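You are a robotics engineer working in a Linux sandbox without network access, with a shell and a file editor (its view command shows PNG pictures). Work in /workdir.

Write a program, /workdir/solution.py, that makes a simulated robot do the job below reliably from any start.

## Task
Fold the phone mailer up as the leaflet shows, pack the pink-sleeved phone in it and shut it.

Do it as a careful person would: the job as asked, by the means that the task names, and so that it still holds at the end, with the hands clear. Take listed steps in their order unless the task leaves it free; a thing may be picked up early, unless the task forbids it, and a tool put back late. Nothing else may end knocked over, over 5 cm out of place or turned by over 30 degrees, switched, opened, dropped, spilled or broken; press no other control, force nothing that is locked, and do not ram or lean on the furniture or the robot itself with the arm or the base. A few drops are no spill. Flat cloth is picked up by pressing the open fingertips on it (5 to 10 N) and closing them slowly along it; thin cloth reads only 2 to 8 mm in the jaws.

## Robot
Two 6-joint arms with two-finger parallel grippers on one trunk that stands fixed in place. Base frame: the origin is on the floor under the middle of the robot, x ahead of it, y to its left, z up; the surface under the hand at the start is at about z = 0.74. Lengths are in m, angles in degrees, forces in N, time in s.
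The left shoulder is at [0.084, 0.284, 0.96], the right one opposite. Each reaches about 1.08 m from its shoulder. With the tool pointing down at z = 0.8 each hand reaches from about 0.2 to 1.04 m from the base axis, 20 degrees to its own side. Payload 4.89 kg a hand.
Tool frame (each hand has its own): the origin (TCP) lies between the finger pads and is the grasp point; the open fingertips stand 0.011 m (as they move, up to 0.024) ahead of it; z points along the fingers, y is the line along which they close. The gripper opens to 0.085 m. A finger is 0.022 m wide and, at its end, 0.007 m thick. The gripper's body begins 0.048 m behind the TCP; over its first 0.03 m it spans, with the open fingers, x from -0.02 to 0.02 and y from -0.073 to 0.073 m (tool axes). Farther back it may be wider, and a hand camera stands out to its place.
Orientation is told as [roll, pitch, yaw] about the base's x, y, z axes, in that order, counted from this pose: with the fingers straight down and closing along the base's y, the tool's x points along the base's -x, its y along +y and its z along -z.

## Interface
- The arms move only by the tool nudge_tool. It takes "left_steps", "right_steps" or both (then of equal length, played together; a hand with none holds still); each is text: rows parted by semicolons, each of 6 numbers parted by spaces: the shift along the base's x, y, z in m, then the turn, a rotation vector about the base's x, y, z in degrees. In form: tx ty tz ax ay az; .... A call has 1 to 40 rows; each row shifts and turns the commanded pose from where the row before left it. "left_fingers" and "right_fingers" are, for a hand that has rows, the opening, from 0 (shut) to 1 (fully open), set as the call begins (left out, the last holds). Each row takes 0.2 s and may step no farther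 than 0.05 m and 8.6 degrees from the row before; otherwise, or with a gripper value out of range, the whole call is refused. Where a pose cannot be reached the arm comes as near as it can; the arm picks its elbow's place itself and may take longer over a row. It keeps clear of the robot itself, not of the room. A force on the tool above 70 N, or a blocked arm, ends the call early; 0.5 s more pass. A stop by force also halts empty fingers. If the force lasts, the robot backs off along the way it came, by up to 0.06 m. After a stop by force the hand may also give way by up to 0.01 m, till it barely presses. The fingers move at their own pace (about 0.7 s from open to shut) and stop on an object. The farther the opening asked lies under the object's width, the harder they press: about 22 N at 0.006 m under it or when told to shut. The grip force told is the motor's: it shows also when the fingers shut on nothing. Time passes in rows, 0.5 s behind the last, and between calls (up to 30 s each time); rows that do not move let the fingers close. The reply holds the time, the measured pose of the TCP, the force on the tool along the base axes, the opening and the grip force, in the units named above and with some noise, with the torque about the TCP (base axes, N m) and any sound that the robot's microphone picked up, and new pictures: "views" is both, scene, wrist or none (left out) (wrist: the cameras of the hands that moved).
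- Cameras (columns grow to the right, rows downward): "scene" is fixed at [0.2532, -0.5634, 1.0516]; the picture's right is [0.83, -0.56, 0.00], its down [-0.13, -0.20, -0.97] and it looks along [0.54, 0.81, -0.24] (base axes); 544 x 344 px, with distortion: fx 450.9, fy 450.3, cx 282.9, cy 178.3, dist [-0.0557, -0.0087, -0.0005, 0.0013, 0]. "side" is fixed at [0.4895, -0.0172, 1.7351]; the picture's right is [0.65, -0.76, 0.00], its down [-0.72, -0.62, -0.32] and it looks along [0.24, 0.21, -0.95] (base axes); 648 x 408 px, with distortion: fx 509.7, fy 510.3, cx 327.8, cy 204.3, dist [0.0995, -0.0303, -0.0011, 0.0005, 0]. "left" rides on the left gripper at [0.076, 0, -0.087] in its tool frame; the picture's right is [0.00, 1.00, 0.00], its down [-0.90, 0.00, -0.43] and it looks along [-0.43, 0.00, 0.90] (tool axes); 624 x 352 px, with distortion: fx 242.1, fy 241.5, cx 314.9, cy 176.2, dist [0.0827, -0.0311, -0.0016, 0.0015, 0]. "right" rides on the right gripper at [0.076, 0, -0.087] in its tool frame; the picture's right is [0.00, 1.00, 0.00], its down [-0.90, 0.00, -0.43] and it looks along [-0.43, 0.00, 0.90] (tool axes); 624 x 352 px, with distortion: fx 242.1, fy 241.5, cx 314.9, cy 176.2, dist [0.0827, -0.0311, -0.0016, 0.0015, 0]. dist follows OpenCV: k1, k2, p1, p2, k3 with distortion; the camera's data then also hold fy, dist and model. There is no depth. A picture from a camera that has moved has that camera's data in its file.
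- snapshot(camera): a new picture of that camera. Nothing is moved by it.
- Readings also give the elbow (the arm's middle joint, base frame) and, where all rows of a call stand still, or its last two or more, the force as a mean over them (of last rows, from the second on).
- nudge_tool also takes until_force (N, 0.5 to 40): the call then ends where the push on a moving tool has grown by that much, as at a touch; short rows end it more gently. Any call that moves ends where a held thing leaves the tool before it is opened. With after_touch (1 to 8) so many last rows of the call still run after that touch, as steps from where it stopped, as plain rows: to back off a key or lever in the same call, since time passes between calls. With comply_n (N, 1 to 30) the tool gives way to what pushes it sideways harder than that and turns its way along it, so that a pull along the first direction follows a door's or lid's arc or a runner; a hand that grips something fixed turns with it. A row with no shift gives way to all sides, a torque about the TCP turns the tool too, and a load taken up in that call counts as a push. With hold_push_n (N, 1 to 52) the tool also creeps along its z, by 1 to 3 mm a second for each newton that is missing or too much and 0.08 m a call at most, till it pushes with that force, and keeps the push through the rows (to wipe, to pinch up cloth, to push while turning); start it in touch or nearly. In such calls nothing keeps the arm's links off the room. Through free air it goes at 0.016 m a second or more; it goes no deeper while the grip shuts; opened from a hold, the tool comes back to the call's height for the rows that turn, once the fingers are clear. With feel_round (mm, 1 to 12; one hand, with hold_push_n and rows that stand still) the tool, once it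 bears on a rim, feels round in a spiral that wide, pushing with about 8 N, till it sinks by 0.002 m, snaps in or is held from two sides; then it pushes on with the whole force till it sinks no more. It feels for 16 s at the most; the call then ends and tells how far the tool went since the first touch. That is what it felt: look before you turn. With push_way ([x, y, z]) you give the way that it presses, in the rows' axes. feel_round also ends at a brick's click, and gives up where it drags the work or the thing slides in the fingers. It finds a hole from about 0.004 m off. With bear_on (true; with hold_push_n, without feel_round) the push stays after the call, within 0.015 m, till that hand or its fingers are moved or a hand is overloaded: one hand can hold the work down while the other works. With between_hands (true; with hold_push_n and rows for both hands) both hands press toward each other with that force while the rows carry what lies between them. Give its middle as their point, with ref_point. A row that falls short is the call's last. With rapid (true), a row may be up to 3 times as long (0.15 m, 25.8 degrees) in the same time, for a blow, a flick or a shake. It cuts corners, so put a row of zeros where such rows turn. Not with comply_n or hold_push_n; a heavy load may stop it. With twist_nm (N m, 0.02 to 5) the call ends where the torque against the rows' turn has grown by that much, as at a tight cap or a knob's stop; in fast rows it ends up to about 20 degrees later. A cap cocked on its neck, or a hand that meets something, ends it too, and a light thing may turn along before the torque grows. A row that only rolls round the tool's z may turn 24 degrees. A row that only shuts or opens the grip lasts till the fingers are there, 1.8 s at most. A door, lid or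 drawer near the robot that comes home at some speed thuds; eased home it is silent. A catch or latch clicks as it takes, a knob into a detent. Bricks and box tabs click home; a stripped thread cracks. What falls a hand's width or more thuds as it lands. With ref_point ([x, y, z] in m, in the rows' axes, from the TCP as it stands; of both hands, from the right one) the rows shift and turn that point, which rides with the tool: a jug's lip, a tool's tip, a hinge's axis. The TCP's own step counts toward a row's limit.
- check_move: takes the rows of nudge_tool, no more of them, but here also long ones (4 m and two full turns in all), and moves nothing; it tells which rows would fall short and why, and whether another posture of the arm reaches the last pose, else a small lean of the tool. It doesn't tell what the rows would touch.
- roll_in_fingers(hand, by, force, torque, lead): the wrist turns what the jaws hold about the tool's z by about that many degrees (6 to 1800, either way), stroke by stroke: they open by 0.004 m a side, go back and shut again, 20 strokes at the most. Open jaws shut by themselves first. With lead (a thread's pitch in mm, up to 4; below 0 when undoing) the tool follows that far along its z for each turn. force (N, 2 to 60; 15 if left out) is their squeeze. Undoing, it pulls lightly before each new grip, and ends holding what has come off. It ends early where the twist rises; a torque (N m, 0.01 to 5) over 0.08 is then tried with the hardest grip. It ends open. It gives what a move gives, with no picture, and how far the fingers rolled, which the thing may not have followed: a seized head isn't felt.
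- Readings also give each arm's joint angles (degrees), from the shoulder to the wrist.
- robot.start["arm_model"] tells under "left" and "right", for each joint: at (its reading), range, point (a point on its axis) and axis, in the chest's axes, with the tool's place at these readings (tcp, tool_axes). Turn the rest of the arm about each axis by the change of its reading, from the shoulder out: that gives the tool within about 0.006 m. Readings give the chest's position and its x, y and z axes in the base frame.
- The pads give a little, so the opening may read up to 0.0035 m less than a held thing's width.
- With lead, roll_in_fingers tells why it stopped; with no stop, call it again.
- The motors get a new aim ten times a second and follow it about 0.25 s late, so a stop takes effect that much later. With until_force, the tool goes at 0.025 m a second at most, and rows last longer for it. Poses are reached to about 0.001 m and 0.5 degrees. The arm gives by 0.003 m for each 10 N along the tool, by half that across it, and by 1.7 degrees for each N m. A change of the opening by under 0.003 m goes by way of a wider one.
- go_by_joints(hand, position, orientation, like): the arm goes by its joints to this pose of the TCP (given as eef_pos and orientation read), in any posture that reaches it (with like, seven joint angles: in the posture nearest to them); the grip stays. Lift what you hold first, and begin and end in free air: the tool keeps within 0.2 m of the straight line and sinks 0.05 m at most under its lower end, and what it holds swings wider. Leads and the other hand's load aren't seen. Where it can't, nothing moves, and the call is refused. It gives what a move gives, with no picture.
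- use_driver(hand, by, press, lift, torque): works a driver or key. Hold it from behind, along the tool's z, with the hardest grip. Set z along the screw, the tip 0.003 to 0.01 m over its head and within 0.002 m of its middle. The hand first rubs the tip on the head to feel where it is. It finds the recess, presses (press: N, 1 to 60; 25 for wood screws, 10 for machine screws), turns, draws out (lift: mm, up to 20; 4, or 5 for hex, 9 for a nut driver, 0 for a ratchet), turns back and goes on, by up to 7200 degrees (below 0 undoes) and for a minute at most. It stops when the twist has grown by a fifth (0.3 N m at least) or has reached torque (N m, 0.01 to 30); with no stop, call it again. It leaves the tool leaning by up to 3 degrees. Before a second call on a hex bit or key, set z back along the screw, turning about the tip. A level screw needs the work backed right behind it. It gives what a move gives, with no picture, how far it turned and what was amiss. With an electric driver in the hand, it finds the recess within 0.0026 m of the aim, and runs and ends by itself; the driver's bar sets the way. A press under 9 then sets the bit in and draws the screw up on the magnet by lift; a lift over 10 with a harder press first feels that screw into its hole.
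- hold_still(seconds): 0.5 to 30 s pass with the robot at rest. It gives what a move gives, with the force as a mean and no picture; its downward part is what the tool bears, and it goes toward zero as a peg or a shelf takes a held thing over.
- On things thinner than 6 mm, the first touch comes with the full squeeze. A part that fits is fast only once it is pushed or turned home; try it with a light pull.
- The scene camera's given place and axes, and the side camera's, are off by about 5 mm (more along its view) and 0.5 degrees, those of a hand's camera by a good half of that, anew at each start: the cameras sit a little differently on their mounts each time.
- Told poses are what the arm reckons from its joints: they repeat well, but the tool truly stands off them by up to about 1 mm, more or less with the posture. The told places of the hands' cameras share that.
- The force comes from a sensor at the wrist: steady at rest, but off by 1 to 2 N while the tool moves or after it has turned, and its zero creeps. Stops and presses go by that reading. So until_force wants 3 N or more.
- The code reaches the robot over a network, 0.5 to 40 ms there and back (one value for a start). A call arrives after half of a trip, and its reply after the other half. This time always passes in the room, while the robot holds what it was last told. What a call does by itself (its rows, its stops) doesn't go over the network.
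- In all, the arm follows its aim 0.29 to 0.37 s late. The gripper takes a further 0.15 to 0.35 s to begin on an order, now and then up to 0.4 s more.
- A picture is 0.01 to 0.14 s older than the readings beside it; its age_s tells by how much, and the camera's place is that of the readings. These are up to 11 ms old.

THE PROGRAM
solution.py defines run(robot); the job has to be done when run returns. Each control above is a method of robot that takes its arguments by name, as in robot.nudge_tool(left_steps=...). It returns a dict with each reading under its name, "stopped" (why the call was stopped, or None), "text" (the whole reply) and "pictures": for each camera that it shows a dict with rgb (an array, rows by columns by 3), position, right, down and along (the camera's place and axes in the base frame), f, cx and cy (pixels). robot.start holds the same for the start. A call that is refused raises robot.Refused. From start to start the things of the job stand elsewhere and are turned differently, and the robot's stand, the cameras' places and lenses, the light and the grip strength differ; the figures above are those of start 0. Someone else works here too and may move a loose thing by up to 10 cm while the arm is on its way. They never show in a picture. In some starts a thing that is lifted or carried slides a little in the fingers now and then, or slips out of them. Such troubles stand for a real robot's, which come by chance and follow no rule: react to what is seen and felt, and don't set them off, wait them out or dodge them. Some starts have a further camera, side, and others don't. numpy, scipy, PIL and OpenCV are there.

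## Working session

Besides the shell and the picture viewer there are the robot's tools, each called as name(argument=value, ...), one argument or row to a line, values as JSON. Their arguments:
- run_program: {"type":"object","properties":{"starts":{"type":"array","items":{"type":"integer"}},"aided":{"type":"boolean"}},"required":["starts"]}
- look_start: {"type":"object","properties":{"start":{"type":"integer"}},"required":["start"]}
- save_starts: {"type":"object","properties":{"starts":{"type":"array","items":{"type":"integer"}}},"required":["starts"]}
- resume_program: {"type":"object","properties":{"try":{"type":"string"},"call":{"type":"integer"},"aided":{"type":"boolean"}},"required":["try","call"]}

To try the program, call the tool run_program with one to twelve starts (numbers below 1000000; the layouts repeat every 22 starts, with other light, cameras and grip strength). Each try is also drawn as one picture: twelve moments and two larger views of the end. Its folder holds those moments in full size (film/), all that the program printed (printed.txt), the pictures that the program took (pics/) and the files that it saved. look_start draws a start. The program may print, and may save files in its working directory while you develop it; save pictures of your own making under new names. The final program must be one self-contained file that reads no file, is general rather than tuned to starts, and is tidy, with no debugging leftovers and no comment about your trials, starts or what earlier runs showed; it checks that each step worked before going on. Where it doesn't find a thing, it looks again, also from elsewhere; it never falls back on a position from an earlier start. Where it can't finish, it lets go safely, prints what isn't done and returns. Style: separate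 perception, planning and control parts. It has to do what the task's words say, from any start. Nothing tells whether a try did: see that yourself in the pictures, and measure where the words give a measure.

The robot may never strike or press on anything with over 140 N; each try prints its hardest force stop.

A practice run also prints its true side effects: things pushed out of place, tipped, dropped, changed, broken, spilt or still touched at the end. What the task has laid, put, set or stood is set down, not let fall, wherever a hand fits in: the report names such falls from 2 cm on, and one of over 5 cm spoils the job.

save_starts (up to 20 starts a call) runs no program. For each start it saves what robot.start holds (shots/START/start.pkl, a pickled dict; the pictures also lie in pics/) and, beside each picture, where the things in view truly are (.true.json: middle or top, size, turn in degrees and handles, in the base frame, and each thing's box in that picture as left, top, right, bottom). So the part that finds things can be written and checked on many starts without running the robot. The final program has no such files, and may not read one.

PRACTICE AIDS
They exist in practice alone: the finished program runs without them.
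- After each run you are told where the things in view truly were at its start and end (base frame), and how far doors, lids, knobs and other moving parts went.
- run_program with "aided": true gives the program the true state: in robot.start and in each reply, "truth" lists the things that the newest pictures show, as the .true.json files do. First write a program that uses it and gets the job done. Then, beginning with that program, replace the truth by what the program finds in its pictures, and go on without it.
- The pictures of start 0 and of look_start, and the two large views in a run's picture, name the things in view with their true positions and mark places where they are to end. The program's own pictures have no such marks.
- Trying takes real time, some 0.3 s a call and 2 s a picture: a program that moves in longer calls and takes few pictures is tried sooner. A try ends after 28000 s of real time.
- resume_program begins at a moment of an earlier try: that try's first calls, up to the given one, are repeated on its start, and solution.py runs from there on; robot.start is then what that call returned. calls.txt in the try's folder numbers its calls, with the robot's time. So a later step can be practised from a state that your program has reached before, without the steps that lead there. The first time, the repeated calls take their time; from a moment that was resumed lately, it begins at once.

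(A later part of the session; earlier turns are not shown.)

```bash
cd /workdir && sed -n 1,480p solution.py
```

```text
"""Fold the phone mailer, pack the pink-sleeved phone in it and shut it.

Lengths are in mm, angles in degrees and forces in N.  A pose is a pair of the
point between the fingertips' ends and the tool's axes.  The box frame has its
origin on the table under the middle of the mailer's base, x along the base and
y toward the lid; a side is +1 or -1, by the sign of x.
"""
import re
from collections import namedtuple
from contextlib import suppress
from functools import partial

import cv2
import numpy as np
from scipy.optimize import least_squares
from scipy.spatial.transform import Rotation

# ============================================================================
# Geometry
# ============================================================================

X, Y, Z = np.eye(3)
HANDS = ('left', 'right')
TABLE_HEIGHT = 740.0        # until a fingertip has felt it
CARD = 3.0                  # thickness
RIM = 56.0                  # height of a rolled side wall
PHONE_WIDTH, PHONE_LENGTH, PHONE_HEIGHT = 56.0, 134.0, 21.0

# The right half of the flat blank, anticlockwise from the front wall's notch.
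INNER_WALL = [(158, -56), (213, -53), (213, -41), (216, -41), (216, -21), (213, -21),
              (213, 21), (216, 21), (216, 41), (213, 41), (213, 53), (158, 56)]
HALF_OUTLINE = [(10, -112), (100, -112), (130, -108), (154, -94), (154, -62), *INNER_WALL,
                (154, 62), (154, 94), (130, 108), (100, 110), (92, 114), (111, 124), (125, 143),
                (135, 167), (135, 206), (92, 221), (87, 228), (87, 255), (82, 267), (70, 274)]
OUTLINE = np.array(HALF_OUTLINE + [(-x, y) for x, y in HALF_OUTLINE[::-1]], float)


class Trouble(Exception):
    """A step could not be done."""


def vec(*values):
    return np.array(values, float)


def unit(v):
    return np.asarray(v, float) / np.linalg.norm(v)


def sind(angle):
    return np.sin(np.radians(angle))


def cosd(angle):
    return np.cos(np.radians(angle))


def heading(angle):
    return vec(cosd(angle), sind(angle), 0)


def azimuth(v):
    return np.degrees(np.arctan2(v[1], v[0]))


def wrap(angle):
    return (angle + 180) % 360 - 180


def rotation(rotvec):
    return Rotation.from_rotvec(np.radians(rotvec)).as_matrix()


def rotvec_of(matrix):
    return np.degrees(Rotation.from_matrix(matrix).as_rotvec())


def aligning(a, b):
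    """The smallest rotation that takes the unit vector a to b."""
    axis = np.cross(a, b)
    size = np.linalg.norm(axis)
    return rotation(axis / max(size, 1e-9) * np.degrees(np.arctan2(size, a @ b)))


def steps(first, last, step):
    return np.linspace(first, last, int(np.ceil(abs(last - first) / step)) + 1)


def grid(*axes):
    """All combinations of the axes' values, one in each row."""
    return np.stack(np.meshgrid(*axes, indexing='ij'), -1).reshape(-1, len(axes))


def spin(points, yaws):
    """The points (n, 3) turned about z by each of the yaws: (len(yaws), n, 3)."""
    c, s = cosd(yaws)[:, None], sind(yaws)[:, None]
    x, y, z = np.asarray(points, float).T
    return np.stack([c * x - s * y, s * x + c * y, z + 0 * c], -1)


def other(hand):
    return 'left' if hand == 'right' else 'right'


class Frame:
    """An upright frame, given in the robot's base frame."""

    def __init__(self, origin, yaw):
        self.origin = np.array(origin, float)
        self.yaw = float(yaw)
        self.axes = rotation(Z * self.yaw)

    def to_base(self, points):
        return np.asarray(points, float) @ self.axes.T + self.origin

    def from_base(self, points):
        return (np.asarray(points, float) - self.origin) @ self.axes

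    def pose_to_base(self, pose):
        return self.to_base(pose[0]), self.axes @ pose[1]

    def pose_from_base(self, pose):
        return self.from_base(pose[0]), self.axes.T @ pose[1]

    def toward(self, goal, share, turn=None):
        """The frame that lies this share of the way to the goal."""
        turn = wrap(goal.yaw - self.yaw) if turn is None else turn
        return Frame(self.origin + share * (goal.origin - self.origin), self.yaw + share * turn)

    def gap(self, goal):
        """The distance and the angle to the goal."""
        return np.linalg.norm((goal.origin - self.origin)[:2]), abs(wrap(goal.yaw - self.yaw))


BASE = Frame((0, 0, 0), 0)


# ============================================================================
# Perception
# ============================================================================

# Hues are (log red/blue, log green^2/(red*blue)), counted from the table's grey.
CARD_HUE = vec(0.40, 0.055)
MAP_CELL = 5.0
MAP_X, MAP_Y = np.arange(-100, 1400, MAP_CELL), np.arange(-1200, 1200, MAP_CELL)

# Points along edges of the mailer: place, outward direction, and the heights of
# the edge's foot and top.
Edges = namedtuple('Edges', 'points outward foot top')
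# The frame on the table's near edge, the y at which the table begins and ends
# in that frame, and a map of where it is bare.
Table = namedtuple('Table', 'edge first last bare')
# The phone's frame, x along it, and whether all of it was seen.
Sighting = namedtuple('Sighting', 'frame whole')


def edges_along(lines, points=()):
    """Edges from lines (start, end, foot, top) that have the mailer on their left, and from single points."""
    rows = list(points)
    for start, end, foot, top in lines:
        start, end = vec(*start, 0), vec(*end, 0)
        length = np.linalg.norm(end - start)
        if length >= 15:
            way = unit(end - start)
            rows += [(start + way * d, np.cross(way, Z), foot, top) for d in steps(3, length - 3, 3)]
    return Edges(*map(np.array, zip(*rows)))


def blank_edges():
    ends = np.roll(OUTLINE, -1, 0)
    return edges_along((a, b, 0, CARD) for a, b in zip(OUTLINE[:-1], ends))


def tray_edges(rolled):
    """The edges that are fixed to the base once the walls stand and these sides are rolled.

    The upright front corners count too: the front wall's foot does not show at the table's edge.
    """
    lines = [((-98, -60.5), (98, -60.5), 1, 53)]
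    upright = [(vec(101 * side, -60.5, 0), -Y, height, height) for side in rolled for height in steps(6, 48, 1.5)]
    for side in (1, -1):
        if side in rolled:
            lines.append(((104.5 * side, -56 * side), (104.5 * side, 56 * side), 1, RIM))
        else:
            corners = side * np.array(INNER_WALL)
            lines += [(a, b, 0, CARD) for a, b in zip(corners, corners[1:])]
    return edges_along(lines, upright)


def table_grey(hues):
    """The least warm of the common, nearly neutral hues."""
    counts, warm, green = np.histogram2d(*hues.T, (45, 24), ((-0.15, 0.3), (-0.1, 0.14)))
    counts = cv2.GaussianBlur(counts, (0, 0), 1.5)
    peaks = (counts == cv2.dilate(counts, np.ones((9, 9)))) & (counts >= 0.15 * counts.max())
    i, j = np.argwhere(peaks)[0]
    return vec(warm[i], green[j]) + 0.005


class View:
    """A picture with its camera, and what the colours of its pixels say."""

    def __init__(self, name, picture, mount, grey=None):
        self.name, self.picture, self.mount = name, picture, mount
        rgb = cv2.GaussianBlur(np.asarray(picture['rgb'], np.float32), (0, 0), 0.8) + 1
        red, green, blue = np.moveaxis(np.log(rgb), 2, 0)
        self.hues = np.dstack([red - blue, 2 * green - red - blue])
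        self.light = rgb.max(2) / np.percentile(rgb.max(2), 80)
        self.lit = self.light > 0.3
        self.classify(table_grey(self.hues[self.lit]) if grey is None else grey)

    def classify(self, grey):
        self.grey = grey
        warm, green = np.moveaxis(self.hues - grey, 2, 0)
        self.warmth = np.where(self.light > 0.1, np.clip(warm / CARD_HUE[0], -0.2, 1), np.nan)
        self.card = self.lit & (np.hypot(warm - CARD_HUE[0], green - CARD_HUE[1]) < 0.13)
        self.bare = self.lit & (warm < 0.14) & (np.abs(green + 0.3 * np.minimum(warm, 0)) < 0.09)
        self.pink = (self.light > 0.6) & (green < -0.28) & (warm > 0.05) & (warm < 0.6)

    def balance(self, blank):
        """Take the camera's colour cast from the flat blank; False if too little of it shows."""
        points = blank.to_base(grid(steps(-130, 130, 10), steps(-90, 200, 10), [CARD]))
        hues = np.array([self.sample(np.where(self.lit, self.hues[..., i], np.nan), points) for i in (0, 1)])
        if np.isfinite(hues).mean() < 0.25:
            return False
        self.classify(np.nanmedian(hues, 1) - CARD_HUE)
        return True

    def camera(self, mount=None):
        """Position and axes, corrected by the mount's shift and turn."""
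        mount = self.mount if mount is None else mount
        axes = np.array([self.picture[name] for name in ('right', 'down', 'along')])
        return 1000 * np.array(self.picture['position']) + mount[:3] @ axes, rotation(mount[3:]) @ axes

    def rays(self, points):
        position, axes = self.camera()
        return (points - position) @ axes.T

    def sample(self, image, points):
        """The image's values where the points are seen; NaN outside of the picture."""
        lens, rays = self.picture, self.rays(np.asarray(points, float))
        depth = np.where(rays[..., 2] > 1, rays[..., 2], np.nan)
        x, y = rays[..., 0] / depth, rays[..., 1] / depth
        k1, k2, p1, p2, k3 = lens.get('dist', np.zeros(5))
        r2 = x * x + y * y
        scale = np.where(r2 < 2.4, 1 + r2 * (k1 + r2 * (k2 + r2 * k3)), np.nan)
        u = lens['f'] * (x * scale + 2 * p1 * x * y + p2 * (r2 + 2 * x * x)) + lens['cx']
        v = lens.get('fy', lens['f']) * (y * scale + p1 * (r2 + 2 * y * y) + 2 * p2 * x * y) + lens['cy']
        u, v = (np.nan_to_num(w, nan=-9).reshape(-1, w.shape[-1]).astype(np.float32) for w in (u, v))
        values = cv2.remap(np.asarray(image, np.float32), u, v, cv2.INTER_LINEAR, borderValue=np.nan)
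        return values.reshape(depth.shape)

    def share(self, mask, points):
        """Which share of the points that can be seen lies in the mask."""
        values = self.sample(np.where(self.lit, mask, np.nan), points)
        seen = np.isfinite(values)
        return values[seen].mean() if seen.mean() > 0.3 else np.nan

    def silhouette(self, edges, frame):
        """The edges' points at the height at which they bound the mailer in this view."""
        eye = frame.from_base(self.camera()[0])
        facing = ((eye - edges.points) * edges.outward).sum(1) > 0
        return edges.points + np.where(facing, edges.foot, edges.top)[:, None] * Z


def map_points(height):
    return grid(MAP_X, MAP_Y, [height]).reshape(len(MAP_X), len(MAP_Y), 3)


def map_of(views, kind, height):
    """A plan of the table's plane: the share of the views in which each cell is of this kind."""
    layers = np.array([view.sample(np.where(view.lit, getattr(view, kind), np.nan), map_points(height))
                       for view in views])
    return (np.nansum(layers, 0) / np.maximum(np.isfinite(layers).sum(0), 1)).astype(np.float32)


def map_lookup(plan, points):
    i = np.rint((points[..., 0] - MAP_X[0]) / MAP_CELL).astype(int)
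    j = np.rint((points[..., 1] - MAP_Y[0]) / MAP_CELL).astype(int)
    return plan[np.clip(i, 0, plan.shape[0] - 1), np.clip(j, 0, plan.shape[1] - 1)]


def find_blank(views, height):
    """The rough frame of the flat blank anywhere on the table, or None."""
    evidence = map_of(views, 'card', height) - map_of(views, 'bare', height)
    half, best = 64, (0.0, None)
    for yaw in range(0, 360, 4):
        corners = spin(np.c_[OUTLINE, 0 * OUTLINE[:, 0]], vec(yaw))[0, :, 1::-1] / MAP_CELL + half
        inside = cv2.fillPoly(np.zeros((2 * half + 1,) * 2, np.float32), [np.rint(corners).astype(np.int32)], 1)
        around = cv2.dilate(inside, np.ones((13, 13))) - inside
        scores = cv2.filter2D(evidence, -1, (inside / inside.sum() - around / around.sum()) / 2,
                              borderType=cv2.BORDER_CONSTANT)
        i, j = np.unravel_index(scores.argmax(), scores.shape)
        if scores[i, j] > best[0]:
            best = scores[i, j], Frame((MAP_X[i], MAP_Y[j], height), yaw)
    return best[1] if best[0] > 0.45 else None


def search_edges(view, edges, frame, distance, angle):
    """The frame near the given one that best puts card inside of the edges and none outside."""
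    points, outward = view.silhouette(edges, frame)[::3], edges.outward[::3]
    shifts = np.arange(-distance, distance + 1, 4.0)
    origins = frame.origin + grid(shifts, shifts, [0])
    best = -np.inf, frame
    for yaw in frame.yaw + np.arange(-angle, angle + 1, 2.0):
        inner, outer = (view.sample(view.warmth, spin(points + way * outward, vec(yaw)) + origins[:, None])
                        for way in (-4, 4))
        scores = np.nansum(np.clip(inner - outer, 0, 1) ** 2, 1)
        if scores.max() > best[0]:
            best = scores.max(), Frame(origins[scores.argmax()], yaw)
    return best[1]


def trace_edges(view, edges, frame, width):
    """Which edge points show within this width of their place, their heights and their rays."""
    points = view.silhouette(edges, frame)
    offsets = np.arange(-width - 4, width + 4.1, 0.5)
    profiles = view.sample(view.warmth, frame.to_base(points[:, None] + offsets[:, None] * edges.outward[:, None]))
    means = np.lib.stride_tricks.sliding_window_view(profiles, 8, 1).mean(-1)
    inner, outer = means[:, :-9], means[:, 9:]
    fall = np.nan_to_num(np.where(inner > 0.6, inner - outer, 0))
    peak = fall.argmax(1)
    found = np.flatnonzero((fall.max(1) > 0.4) & (peak > 0) & (peak < fall.shape[1] - 1))
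    seen = points[found] + offsets[8 + peak[found], None] * edges.outward[found]
    return found, points[found, 2], view.rays(frame.to_base(seen))


def fit_edges(views, edges, frame, calibrate=False):
    """Fit the frame, and with calibrate the cameras' mounts, to the edges in the views.

    Returns the frame and, for each view, how many edge points agree with it in
    the direction, x or y, that has fewer of them.
    """
    names = sorted({view.name for view in views}) if calibrate else []
    spread = np.tile([3, 3, 3, 0.3, 0.3, 0.3], len(names))

    def mount_of(view, values):
        return values[3:].reshape(-1, 6)[names.index(view.name)] if calibrate else view.mount

    def misses(values):
        trial, parts = Frame((*values[:2], frame.origin[2]), values[2]), []
        for view, (found, heights, rays) in zip(views, traces):
            position, axes = view.camera(mount_of(view, values))
            ways = rays @ axes
            hits = position + ways * ((trial.origin[2] + heights - position[2]) / ways[:, 2])[:, None]
            parts.append(((trial.from_base(hits) - edges.points[found]) * edges.outward[found]).sum(1))
        return parts

    def residuals(values):
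        miss = np.concatenate(misses(values))
        return np.r_[np.sign(miss) * np.sqrt(np.log1p(miss ** 2)), 2 * values[3:] / spread,
                     0.05 * (values[:3] - first[:3])]

    values = first = np.r_[frame.origin[:2], frame.yaw, 0 * spread]
    for width in (9, 5, 3):
        for view in views:
            view.mount = mount_of(view, values)
        traces = [trace_edges(view, edges, frame, width) for view in views]
        values = least_squares(residuals, values, x_scale='jac', max_nfev=30).x
        frame = Frame((*values[:2], frame.origin[2]), values[2])
    for view in views:
        view.mount = mount_of(view, values)
    return frame, [int((np.abs(edges.outward[found[np.abs(miss) < 1.5], :2]) > 0.7).sum(0).min())
                   for miss, (found, _, _) in zip(misses(values), traces)]


def find_table(views, blank):
    """The table with its edge between robot and blank, or None."""
    height = blank.origin[2]
    bare = map_of(views, 'bare', height)
    top = np.minimum(bare + map_of(views, 'card', height) + map_of(views, 'pink', height), 1)
    beyond = map_of(views, 'lit', height) - top
    line = grid([0], np.arange(-450, 451, 10.0), [0])
    depths = np.arange(40, 420, 2.0)
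    best, edge = 0.2, None
    for yaw in azimuth(blank.origin) + np.arange(-75, 75, 0.5):
        inward = heading(yaw)
        points = spin(line, vec(yaw)) + (blank.origin - depths[:, None] * inward)[:, None]
        scores = sum(map_lookup(top, points + way * inward) * map_lookup(beyond, points - way * inward)
                     for way in (3, 7, 15)).mean(1) / 3
        if scores.max() > best:
            best, edge = scores.max(), Frame(blank.origin - depths[scores.argmax()] * inward, yaw)
    if edge is None:
        return None
    along = np.arange(-1000, 1001, 10.0)
    shares = map_lookup(top, edge.to_base(grid(steps(30, 330, 10), along, [0]))).reshape(-1, len(along))
    off = along[shares.mean(0) < 0.6]
    return Table(edge, max([-1000, *off[off < -220]]), min([1000, *off[off > 220]]), bare)


def find_phone(view, height, near=None):
    """The phone's frame, x along it, where it lies on a surface of this height; or None."""
    level = height + PHONE_HEIGHT - 2
    if near is None:
        pink = cv2.blur(map_of([view], 'pink', level), (21, 21))
        near = map_points(level)[np.unravel_index(pink.argmax(), pink.shape)]
    cells = np.arange(-130, 131, 2.0)
    points = grid(near[0] + cells, near[1] + cells, [level])
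    pink = np.nan_to_num(view.sample(view.pink, points.reshape(len(cells), -1, 3))) > 0.5
    pink = cv2.morphologyEx(pink.astype(np.uint8), cv2.MORPH_OPEN, np.ones((3, 3), np.uint8))
    if pink.sum() < 350:
        return None
    corners = cv2.boxPoints(cv2.minAreaRect(points[pink.ravel() > 0, :2].astype(np.float32)))
    across, along = sorted([corners[1] - corners[0], corners[2] - corners[1]], key=np.linalg.norm)
    whole = abs(np.linalg.norm(across) - PHONE_WIDTH) < 14 and abs(np.linalg.norm(along) - PHONE_LENGTH) < 22
    return Sighting(Frame((*corners.mean(0), height), azimuth(along)), whole)


def looks_shut(view, box):
    """Whether the lid lies down between the side walls: only then a dark gap shows all along both of its sides."""
    def gap_shows(side):
        across = side * steps(80, 110, 1)
        points = grid(across, steps(-45, 45, 5), [RIM]).reshape(len(across), -1, 3)
        light = np.nan_to_num(view.sample(view.light, box.to_base(points)), nan=1)
        shade = light / cv2.morphologyEx(light, cv2.MORPH_CLOSE, np.ones((15, 1)))
        return np.percentile(shade[6:-6].min(0), 80) < 0.83

    inside = grid(steps(-60, 60, 10), steps(-30, 30, 10), [PHONE_HEIGHT])
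    return gap_shows(1) and gap_shows(-1) and view.share(view.pink, box.to_base(inside)) < 0.2


# ============================================================================
# Planning: paths of the fingertips, in the box frame
# ============================================================================

FRONT = -90         # azimuth of the box's front
LID_BACK = 25       # how far the lid leans back once the back wall stands
PACKING = 4         # the last stage; the folds before it take four, on alternate sides of the box

# A stretch of motion: poses to pass, the opening to take at its start, mm for
# each row, and seconds to stay at its end so that a crease takes its set.
Move = namedtuple('Move', 'poses grip speed dwell', defaults=(None, 40, 0))
# A fingertip that pins the box down, and the force that it is to feel.
Hold = namedtuple('Hold', 'point axes force')


def attitude(camera, lean_x=0.0, lean_y=0.0):
    """Fingers down with the camera at this azimuth, then the wrist leaning toward x and y."""
    x = heading(camera)
    return rotation(-lean_y * X) @ rotation(lean_x * Y) @ np.c_[x, np.cross(x, Z), -Z]


def outside(side):
    return FRONT + 90 * side


def tip_ahead(opening):
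    """How far the fingertips' ends stand ahead of the TCP."""
    return np.sqrt(57.5 ** 2 - (opening / 2 - 5.7) ** 2) - 33.2


def tip_corners(axes):
    """The corners of the shut fingertips' end, from its middle."""
    return grid([-11, 11], [-7, 7], [0]) @ axes.T


def tip_extent(axes, way):
    return (tip_corners(axes) @ way).max()


def face_on(point, axes, push, overlap=0):
    """The pose in which the shut fingers' face toward `push` meets the point, that far from their end."""
    corners = tip_corners(axes)
    lead = corners @ push
    middle = corners[lead > lead.max() - 3].mean(0)
    return point + axes[:, 2] * overlap - middle - push * (lead.max() - middle @ push), axes


def raised(pose, by):
    return pose[0] + by, pose[1]


def landing(above, pose, grip=None, speed=40):
    """Come down to a pose at the table's level; slowly at the end, so as not to knock on the table."""
    return [Move([above, raised(pose, 7 * Z)], grip, speed), Move([pose], speed=2.5)]


class Crease:
    """A level crease through a point; its panel lies toward `outward` at angle 0."""

    def __init__(self, x, y, outward):
```

```bash
cd /workdir && sed -n 480,960p solution.py
```

```text
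    def __init__(self, x, y, outward):
        self.origin, self.outward = vec(x, y, CARD / 2), outward
        self.axis = np.cross(outward, Z)

    def radial(self, angle):
        return self.outward * cosd(angle) + Z * sind(angle)

    def tangent(self, angle):
        return self.radial(angle + 90)

    def point(self, angle, radius, along=0.0, above=-CARD / 2):
        return self.origin + radius * self.radial(angle) + above * self.tangent(angle) + along * self.axis


def park_pose(side):
    """Where the working hand waits and looks between two folds."""
    return vec(160 * side, -60, 170), attitude(FRONT)


def inside_view():
    return vec(0, -70, 170), attitude(FRONT)


def wait_point(side):
    """Where the holding hand waits and turns, while the work is on this side."""
    return vec(-150 * side, -50, 115)


def survey_poses(side):
    """Views of the flat blank from several sides, which tell how the hand's camera sits."""
    return [park_pose(side), (vec(120 * side, -10, 170), attitude(FRONT + 50 * side)),
            (vec(140 * side, 20, 170), attitude(FRONT + 110 * side)),
            (vec(40 * side, -70, 170), attitude(FRONT - 45 * side))]


def back_wall_hold(side):
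    return Hold(vec(0, -30, CARD), attitude(FRONT, -35 * side, -20), vec(-2 * side, -8, 30))


def front_wall_hold(side):
    return Hold(vec(5 * side, 14, CARD), attitude(FRONT, -35 * side), vec(0, 8, 30))


def ear_hold(side):
    return Hold(vec(-15 * side, -7, CARD), attitude(FRONT, -35 * side), vec(-4 * side, 0, 30))


def base_hold(side):
    return Hold(vec(-35 * side, -7, CARD), attitude(outside(-side), -15 * side), vec(-6 * side, 0, 30))


def rim_hold(side):
    return Hold(vec(-107 * side, -5, RIM - 2), attitude(outside(-side), -16 * side), vec(-2 * side, 0, 32))


def main_hold(stage):
    return {0: ear_hold, PACKING: rim_hold}.get(stage, base_hold)


def hold_moves(hold):
    """Over the place, just above the card, and pressing."""
    touch = hold.point + Z * tip_extent(hold.axes, -Z)
    above = vec(touch[0], touch[1] - 28, max(touch[2] + 30, 85))
    return [Move([(above, hold.axes)], grip=0), Move([(touch + 5 * Z, hold.axes)], speed=10),
            Move([(touch - 5 * Z, hold.axes)], speed=3)]


class EdgeLift:
    """Lifting a flat panel by friction, with a fingertip's face pressed against its edge."""

    def __init__(self, crease, radius, along, normal, axes, force, top):
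        self.crease, self.radius, self.along, self.normal = crease, radius, along, normal
        self.axes, self.force, self.top = axes, force, top

    def pose(self, angle, squeeze):
        turn = rotation(self.crease.axis * angle)
        edge = np.cross(Z, self.normal)
        follow = aligning(edge, turn @ edge)
        point = self.crease.point(angle, self.radius, self.along) + turn @ (0.3 * Z - squeeze * self.normal)
        return face_on(point, follow @ self.axes, -follow @ self.normal)

    def approach(self):
        return landing(raised(self.pose(0, -9), 35 * Z), self.pose(0, -7), grip=0)

    def lift(self, squeeze):
        return Move([self.pose(angle, squeeze) for angle in steps(0, self.top, min(10, 800 / self.radius))[1:]])

    def leave(self):
        return Move([self.pose(self.top, -6)], speed=10)

    def moves(self):
        return [*self.approach(), self.lift(5), self.leave()]


class Overfold:
    """Pressing a wall far past upright, so that it springs back to about upright.

    Toward the end the finger draws in to the crease: its friction then turns the
    push downward, and the box does not slide.
    """

    def __init__(self, crease, along, axes, start, top):
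        self.crease, self.along, self.axes, self.start, self.top = crease, along, axes, start, top

    def pose(self, angle):
        push = self.crease.tangent(angle)
        point = self.crease.point(angle, np.interp(angle, [100, 130, 170], [34, 40, 34]), self.along, -1)
        return point - push * tip_extent(self.axes, push), self.axes

    def sweep(self, first, last):
        return Move([self.pose(angle) for angle in steps(first, last, 10)])

    def wall_angle(self, pose):
        """The angle of the wall under a fingertip that is truly at this pose."""
        corners = tip_corners(pose[1]) + pose[0] - self.crease.origin
        out, up = corners @ self.crease.outward, corners[:, 2]
        return np.degrees(np.arctan2(up, out) + np.arcsin(CARD / 2 / np.hypot(out, up))).max() - 3

    def moves(self):
        return [self.sweep(self.start, self.top + 20), self.sweep(self.top + 20, 75)]


# A wall's fold: the lift of an edge, the moves that raise it, its overfold and the way out.
WallFold = namedtuple('WallFold', 'lift rise overfold leave')


def back_wall_fold(side):
    """The back wall is raised by the lid, whose wing has an edge that a finger can get under.

    The finger slides down to the wall only once that is nearly upright, and backs
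    off as it does so: else its friction would fold the lid instead.
    """
    crease, normal = Crease(0, 59, Y), unit((15 * side, 43, 0))
    along, radius, camera = 113 * side, 101.7, FRONT - 19 * side
    lift = EdgeLift(Crease(0, 112, Y), radius, along, normal, attitude(camera), 12, 38)
    pushing, pressing = attitude(camera, 25 * side), attitude(FRONT, 30 * side, 15)

    def at_lid(wall, squeeze):
        lid = wall + np.interp(wall, [0, 12], [11, 21])
        point = crease.point(wall, 53, along, 0) + (radius - squeeze) * crease.radial(lid)
        return face_on(point - CARD / 2 * crease.tangent(lid), pushing, -normal, 15)

    def at_wall(angle, radius, along):
        return face_on(crease.point(angle, radius, along * side, 1), pressing, crease.tangent(angle))

    rise = [*landing(raised(at_lid(0, -12), 40 * Z), at_lid(0, -8), speed=25),
            Move([at_lid(angle, 2) for angle in steps(0, 68, 5)]),
            Move([at_wall(*place) for place in ((94, 134, 98), (107, 134, 85), (88, 96, 82), (80, 66, 80),
                                                (87, 53, 72), (102, 42, 55))], speed=15)]
    overfold = Overfold(crease, 50 * side, pressing, 102, 151)
    leave = Move([raised(overfold.pose(75), vec(60 * side, 40, 0)),
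                  (vec(185 * side, 115, 80), attitude(FRONT, 15 * side))])
    return WallFold(lift, rise, overfold, leave)


def front_wall_fold(side):
    crease, along, radius = Crease(0, -59, -Y), -35 * side, 53
    lift = EdgeLift(crease, radius, along, -Y, attitude(FRONT), 15, 48)
    pushing = attitude(FRONT, 0, -15)

    def at_edge(angle, squeeze):
        return face_on(crease.point(angle, radius - squeeze, along), pushing, -pushing[:, 0], 9)

    def at_face(angle):
        axes = attitude(FRONT, side * np.interp(angle, [80, 110], [0, 25]), -15)
        return face_on(crease.point(angle, 43, along, 1), axes, crease.tangent(angle))

    rise = [*landing(raised(at_edge(18, -10), 20 * Z), raised(at_edge(18, 0), -8 * Y), speed=20),
            Move([at_edge(angle, np.interp(angle, [40, 60], [3, 0])) for angle in steps(18, 70, 10)]
                 + [at_face(angle) for angle in steps(80, 110, 10)])]
    overfold = Overfold(crease, along, at_face(110)[1], 115, 146)
    leave = Move([raised(overfold.pose(75), vec(0, -20, 10)), (vec(70 * side, -105, 90), attitude(FRONT, 15 * side))])
    return WallFold(lift, rise, overfold, leave)


def ear_moves(side, end):
    """Sweep the ear at the front (end -1) or back (+1) in, nearly flat against its wall."""
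    hinge = vec(100 * side, 59 * end, 0)

    def pose(angle, off=0):
        axes = attitude(FRONT, side * np.interp(angle, [80, 130], [48, 35]),
                        -end * np.interp(angle, [100, 150], [0, 18]))
        radial = vec(side * cosd(angle), -end * sind(angle), 0)
        push = vec(-side * sind(angle), -end * cosd(angle), 0)
        corners = tip_corners(axes)
        leading = corners[np.argmax(corners @ push)]
        radius = np.interp(angle, [0, 90, 140], [42, 35, 40]) - leading @ radial * np.interp(angle, [90, 140], [0, 1])
        point = hinge + radius * radial - push * (leading @ push + 1 + off)
        point[2] = tip_extent(axes, -Z) + np.interp(angle, [30, 90], [12, 6.5])
        return point, axes

    start = pose(-48, 8)
    return [Move([raised(start, vec(65 * side, 18 * end, 58)), raised(start, 15 * end * Y)], grip=0),
            Move([pose(angle) for angle in steps(-48, 166, 12)], dwell=10),
            Move([pose(angle) for angle in steps(166, 75, 15)[1:]]
                 + [(pose(75)[0] + vec(45 * side, 0, 70), attitude(FRONT, 30 * side))])]


def upright_moves(side, end):
    """Press a folded ear's top down, which pulls its wall upright."""
    over, near, top, down, up = ((vec(96 * side, y * end, z), attitude(outside(side), 0, -8 * (end > 0)))
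                                 for y, z in ((34, 80), (34, 60), (33, 54), (26, 47), (26, 80)))
    return [Move([over, near], grip=0), Move([top, down], speed=3), Move([up])]


def side_lift(side):
    return EdgeLift(Crease(159 * side, 0, side * X), 54, 0, side * X, attitude(outside(side)), 12, 56)


def side_raise_moves(side):
    """Raise the side wall by its lifted inner half, then crease its top over the ears."""
    crease, axes = Crease(103 * side, 0, side * X), attitude(outside(side))

    def pose(wall, strip, inner, squeeze=2):
        bend = crease.origin + 53.3 * crease.radial(wall) + 6.7 * crease.radial(wall + strip)
        angle = wall + strip + inner
        push = crease.tangent(angle)
        if angle < 80:
            return face_on(bend + (50 - squeeze) * crease.radial(angle) - CARD / 2 * push, axes, -side * X, 13)
        return bend + 37 * crease.radial(angle) - push * (tip_extent(axes, push) + 0.5), axes

    def at(x, z, lean):
        leaning = attitude(outside(side), lean * side)
        return vec(x * side, 0, z) + 11 * leaning[:, 0], leaning

    start = pose(0, 0, 17, 0)
    return [*landing(raised(start, vec(15 * side, 0, 30)), raised(start, 10 * side * X), speed=25),
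            Move([pose(0, 0, 17)], speed=6),
            Move([pose(wall, 0.55 * min(wall, 20), 17 + 0.85 * min(wall, 20)) for wall in steps(0, 40, 7)[1:]]
                 + [pose(wall, 11, 30, 0) for wall in steps(40, 90, 7)[1:]]),
            Move([at(139, 92, 0), at(184, 82, 0), at(185, 69, 25)], speed=20),
            Move([at(104, 69, 25)], speed=12),
            Move([at(92, 66, 15), at(80, 61, 0), at(68, 60, 0)], speed=4),
            Move([at(68, 45, 0)], speed=3, dwell=8),
            Move([at(72, 62, 0), at(110, 90, 0), at(150, 120, 0)], speed=15)]


def astride_side(side, x, z, lean, opening):
    """The open fingers on both sides of the side wall, with the outer one's end at x and z."""
    half = max(opening, 9.7) / 2
    return vec(side * (x - half * cosd(lean)), 0, z + half * sind(lean)), attitude(FRONT, lean * side)


def side_roll_moves(side):
    """Take the side wall between the open fingers and bring it upright."""
    pose = partial(astride_side, side)
    return [Move([pose(200, 85, 35, 55), pose(190, 40, 48, 55)], grip=55),
            Move([pose(x, z, 48, 55) for x, z in ((150, 39), (125, 35), (105, 28))], speed=8),
            *(Move([pose(104.8, z, lean, opening)] * 2, opening, 6)
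              for lean, opening, z in ((30, 48, 28), (15, 40, 28), (0, 35, 22)))]


def side_pinch_moves(side):
    """Pinch the upright side wall low down, which brings its tabs over their slots."""
    return [Move([astride_side(side, 104.8, 6, 0, opening)] * 2, opening, 6) for opening in (35, 22, 14, 8)]


def side_seat_moves(side):
    """Press the rolled wall's top, so that its tabs click into their slots."""
    over, near, down, clear = ((vec(98 * side, 0, z), attitude(outside(side))) for z in (110, 64, 47, 100))
    return [Move([over], grip=0), Move([near]), Move([down], speed=3, dwell=3), Move([near, clear], speed=10)]


def on_lid(back, x, ahead, up, axes):
    """A pose given from the lid's crease in the axes of the lid, which leans back by this angle."""
    lean = rotation(-back * X)
    return vec(0, 61, 54.4) + lean @ vec(x, -ahead, up), lean @ axes


# A fold in the shut fingers: the moves up to the grip, and those after it.
GripFold = namedtuple('GripFold', 'take fold')


def wing_fold(side, flip):
    """Twist the wing forward in the fingers, then pinch it flat against the lid."""
    camera = outside(side) + flip
    axes = attitude(camera, 35 * side)

    def twisted(angle, out=0):
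        turn = rotation(-side * angle * Z)
        point = vec(92 * side, 0, 72) + turn @ (16 * side * X - axes[:, 2] * out)
        return on_lid(LID_BACK, point[0], -point[1], point[2], turn @ axes)

    def astride(x, ahead, opening):
        return on_lid(LID_BACK, x * side, ahead + opening / 2, 72, attitude(camera, 48 * side))

    take = [Move([raised(twisted(0, 50), vec(12 * side, -30, 0)), twisted(0, 45)], grip=50),
            Move([twisted(0)], speed=20), Move([twisted(0)] * 4, grip=0)]
    fold = [Move([twisted(angle) for angle in np.r_[steps(0, 115, 8)[1:], steps(115, 62, 8)[1:]]]),
            Move([twisted(62)] * 3, grip=30), Move([twisted(62, 50)], speed=20),
            Move([astride(150, 5, 34), astride(138, -8, 34)], grip=34), Move([astride(85, -6, 34)], speed=8),
            Move([astride(80, -2, 26)] * 2 + [astride(66, -2, 26)], 26, 6),
            Move([astride(66, -2, 16)] * 3, 16), Move([astride(66, -2, 9)] * 3, 7, dwell=4),
            Move([astride(66, -2, 28)] * 2, 28, 5), Move([astride(66, -3, 56)] * 2, 56, 5),
            Move([astride(135, -3, 56)])]
    return GripFold(take, fold)


def flap_fold(side, flip):
    """Bend the tuck flap forward, but not so far that it would not press on the front wall."""
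    def pose(back, lean, above=10):
        axes = attitude(outside(side) + flip, 0, -lean)
        return on_lid(back, 45 * side, 0, 115, np.eye(3))[0] - axes[:, 2] * above, axes

    start = pose(LID_BACK + 6, 0)
    take = [Move([raised(start, vec(100 * side, -20, 45)), raised(start, 45 * Z)], grip=70),
            Move([start], speed=20), Move([start] * 4, grip=0)]
    fold = [Move([pose(LID_BACK + 6 + 24 * share, 45 * share) for share in steps(0, 1, 0.1)[1:]]
                 + [pose(LID_BACK + 30 * share, 22 + 23 * share) for share in steps(1, 0, 0.15)[1:]]),
            Move([pose(LID_BACK, 22)] * 3, grip=40),
            Move([pose(LID_BACK, 22, 60), raised(pose(LID_BACK, 22, 60), 100 * side * X)])]
    return GripFold(take, fold)


# Shutting the lid: the moves that bring it forward, the one that tucks its flap in,
# and those that press it home from above and from behind.
Shutting = namedtuple('Shutting', 'swing tuck press')


def shutting(side, lead=3):
    """The front finger pushes the flap, `lead` mm further than geometry asks; the back one rides on the lid."""
    opening, x = 46, -15 * side

    def way(angle):
        return vec(0, -sind(angle), cosd(angle))

    def pose(lid, flap=56):
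        axes = attitude(outside(side), 0, -np.interp(lid, [-10, 30, 48, 64], [18, 0, 0, 16]))
        push = way(lid + flap + 90)
        corners = -np.sign(axes[1, 1]) * np.outer([opening / 2, opening / 2 + 7], axes[:, 1])
        contact = (vec(x, 63.5, 54.3) + 115 * way(lid) + 31 * way(lid + flap)
                   + push * (np.interp(flap, [56, 100], [0, lead]) - CARD / 2))
        return contact - corners[np.argmax(corners @ push)], axes

    def pressing(z):
        return vec(x, -33 - opening / 2 * cosd(30), z - opening / 2 * sind(30)), attitude(outside(side), 0, -30)

    def behind(y, z):
        return vec(x, y, z), attitude(outside(side))

    start = pose(-50)
    swing = [Move([raised(start, vec(100 * side, -110, 70)), raised(start, vec(0, -30, 70)), start], grip=opening),
             Move([pose(lid) for lid in steps(-50, 50, 7)[1:]], speed=20)]
    tuck = Move([pose(lid, np.interp(lid, [50, 57, 64, 71], [56, 108, 108, 101]))
                 for lid in (*steps(50, 57, 1), *steps(60, 71, 3))], speed=8)
    press = [Move([raised(tuck.poses[-1], vec(0, -12, 1))], speed=4),
             Move([pressing(75), pressing(54)], speed=6, dwell=8), Move([pressing(62)], speed=3), Move([pressing(110)]),
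             Move([behind(84, 95), behind(80, 42)], grip=0), Move([behind(64.5, 42)], speed=3, dwell=3),
             Move([behind(80, 42), behind(80, 120)], speed=15)]
    return Shutting(swing, tuck, press)


def stage_paths(stage, side):
    """The working and the holding hand's paths in one of the stages, each as a list of variants."""
    folds, holds = [[[Move([park_pose(side)])]]], [main_hold(stage)(side)]
    if stage == 0:
        holds += [back_wall_hold(side), front_wall_hold(side)]
        for fold in (back_wall_fold(side), front_wall_fold(side)):
            folds.append([fold.lift.moves() + fold.rise + fold.overfold.moves() + [fold.leave]])
    if stage in (0, 1):
        folds += [[moves(side, end)] for moves in (ear_moves, upright_moves) for end in (-1, 1)]
    if stage in (1, 2):
        folds += [[side_lift(side).moves() + side_raise_moves(side)], [side_seat_moves(side)],
                  [side_roll_moves(side) + side_pinch_moves(side)]]
    if stage in (2, 3):
        folds.append([sum(wing_fold(side, flip), []) for flip in (0, 180)])
    if stage == 3:
        folds.append([sum(flap_fold(side, flip), []) for flip in (0, 180)])
    if stage == PACKING:
        swing, tuck, press = shutting(side)
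        folds.append([swing + [tuck] + press])
    return ([[poses_via(park_pose(side)[0], moves) for moves in fold] for fold in folds],
            [[poses_via(wait_point(side), hold_moves(hold))] for hold in holds])


def poses_via(point, moves):
    """The poses of moves that begin and end at this point."""
    poses = [pose for move in moves for pose in move.poses]
    return [(point, poses[0][1]), *poses, (point, poses[-1][1])]


# ============================================================================
# Planning: the arms' reach, and where the box is worked on
# ============================================================================

SHOULDERS = {'left': vec(60, 420, 960), 'right': vec(60, -420, 960)}
OFFSETS = {'left': -134.0, 'right': 134.0}   # of the upper arm and the wrist, sideways from the forearm's plane
UPPER_ARM, FOREARM = 425.0, 392.0
ROW_TURN = 8.0          # the most that a row turns the tool
TRAVEL_HEIGHT = 240.0   # of the fingertips over the table: above the standing lid
PHONE_ROOM = 66.0       # between the blank's outline and the phone's middle line

# Where the box lies in one stage, on which of its sides the work is, and by which hand.
Station = namedtuple('Station', 'frame side hand')


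def wrist_links(hand, tips, ways):
    """For fingertips that point these ways: the wrist from the shoulder, the arm's heading, and the link between."""
    wrist = tips - 266 * ways - SHOULDERS[hand]
    swing = (np.arctan2(wrist[..., 1], wrist[..., 0])
             - np.arcsin(OFFSETS[hand] / np.maximum(np.hypot(wrist[..., 0], wrist[..., 1]), abs(OFFSETS[hand]))))
    out = np.stack([np.cos(swing), np.sin(swing), 0 * swing], -1)
    link = np.cross(ways, np.cross(Z, out))
    return wrist, out, link / np.linalg.norm(link, axis=-1, keepdims=True)


def arm_state(hand, tips, cameras, ways):
    """The length from shoulder to wrist and the last joint's angle, for fingertips with these x and z axes."""
    wrist, out, link = wrist_links(hand, tips, ways)
    joint = wrist - 100 * link
    roll = np.arctan2((np.cross(cameras, link) * ways).sum(-1), -(link * cameras).sum(-1))
    return np.hypot((joint * out).sum(-1), joint[..., 2]), np.degrees(roll)


def skeleton(hand, tips, ways):
    """Points along the upper arm and the forearm, and the wrist's middle."""
    wrist, out, link = wrist_links(hand, tips, ways)
    aside = OFFSETS[hand] * np.cross(Z, out)
    end = wrist - 100 * link - aside
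    length = np.linalg.norm(end, axis=-1, keepdims=True)
    along = np.minimum((UPPER_ARM ** 2 - FOREARM ** 2 + length ** 2) / (2 * length), UPPER_ARM)
    elbow = (along * end + np.sqrt(UPPER_ARM ** 2 - along ** 2) * np.cross(end, np.cross(Z, out))) / length
    limbs = ([share * elbow + aside for share in (0.6, 0.8, 1)]
             + [elbow + share * (end - elbow) for share in (0.25, 0.5, 0.75)])
    return SHOULDERS[hand] + np.stack(limbs, -2), SHOULDERS[hand] + wrist[..., None, :]


def placed(poses, origins, yaws):
    """The poses' points, x axes and z axes, with their frame at each of the places."""
    tips, cameras, ways = (spin(part, yaws) for part in zip(*[(p, axes[:, 0], axes[:, 2]) for p, axes in poses]))
    return tips + origins[:, None], cameras, ways


def arm_gaps(hand, poses, hold, origins, yaws):
    """For each place: how near one arm comes to the other's wrist, while this hand passes the poses."""
    limbs, wrists = skeleton(hand, *placed(poses, origins, yaws)[::2])
    held_limbs, held_wrist = skeleton(other(hand), *placed([(hold.point, hold.axes)], origins, yaws)[::2])
    return np.linalg.norm([limbs - held_wrist, held_limbs - wrists], axis=-1).min((0, 2, 3))


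def penalty(value, easy, limit):
    """Nothing up to the easy value, 25 at the limit and infinite beyond it."""
    return np.where(value > limit, np.inf, 25 * (np.maximum(value - easy, 0) / (limit - easy)) ** 2)


def strains(hand, poses, origins, yaws):
    """How hard it is for the arm to pass these poses with their frame at each place; inf if it cannot."""
    stretch, roll = arm_state(hand, *placed(poses, origins, yaws))
    wraps = (np.abs(np.diff(roll, axis=1)) > 180).any(1)
    return (penalty(stretch.max(1), 770, 808) + penalty(-stretch.min(1), -300, -230)
            + penalty(np.abs(roll).max(1) + 360 * wraps, 150, 171))


def strain(hand, poses, frame=BASE):
    return strains(hand, poses, frame.origin[None], vec(frame.yaw))[0]


def glide(hand, start, goal, speed):
    """Poses from start to goal, one for each row; the hand rolls the way that its last joint allows."""
    shift, tilt = goal[0] - start[0], rotvec_of(aligning(start[1][:, 2], goal[1][:, 2]))
    roll = azimuth(start[1].T @ rotation(-tilt) @ goal[1][:, 0])
    paths = []
    for turn in (roll, roll - np.copysign(360, roll)):
        rows = max(1, np.linalg.norm(shift) / speed, np.hypot(np.linalg.norm(tilt), turn) / ROW_TURN)
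        path = [(start[0] + share * shift, rotation(share * tilt) @ start[1] @ rotation(share * turn * Z))
                for share in np.linspace(0, 1, int(np.ceil(rows - 1e-6)) + 1)]
        points, axes = map(np.array, zip(*path))
        paths.append(path[1:])
        if np.abs(np.diff(arm_state(hand, points, axes[:, :, 0], axes[:, :, 2])[1])).max() < 180:
            return paths[-1]
    return paths[0]


def station_costs(stage, side, hand, origins, yaws, edge):
    """For each place of the box: the cost of doing a stage there, with this hand on this side."""
    def depth(points):
        return edge.from_base(spin(points, yaws) + origins[:, None])[..., 0].min(1)

    pressed = main_hold(stage)(side)
    facing = np.abs(wrap(yaws + outside(side) - azimuth(SHOULDERS[hand] - SHOULDERS[other(hand)])))
    costs = (penalty(-depth(grid([-105, 105], [-61, 61], [0])), -5, 18 if stage == PACKING else 55)
```

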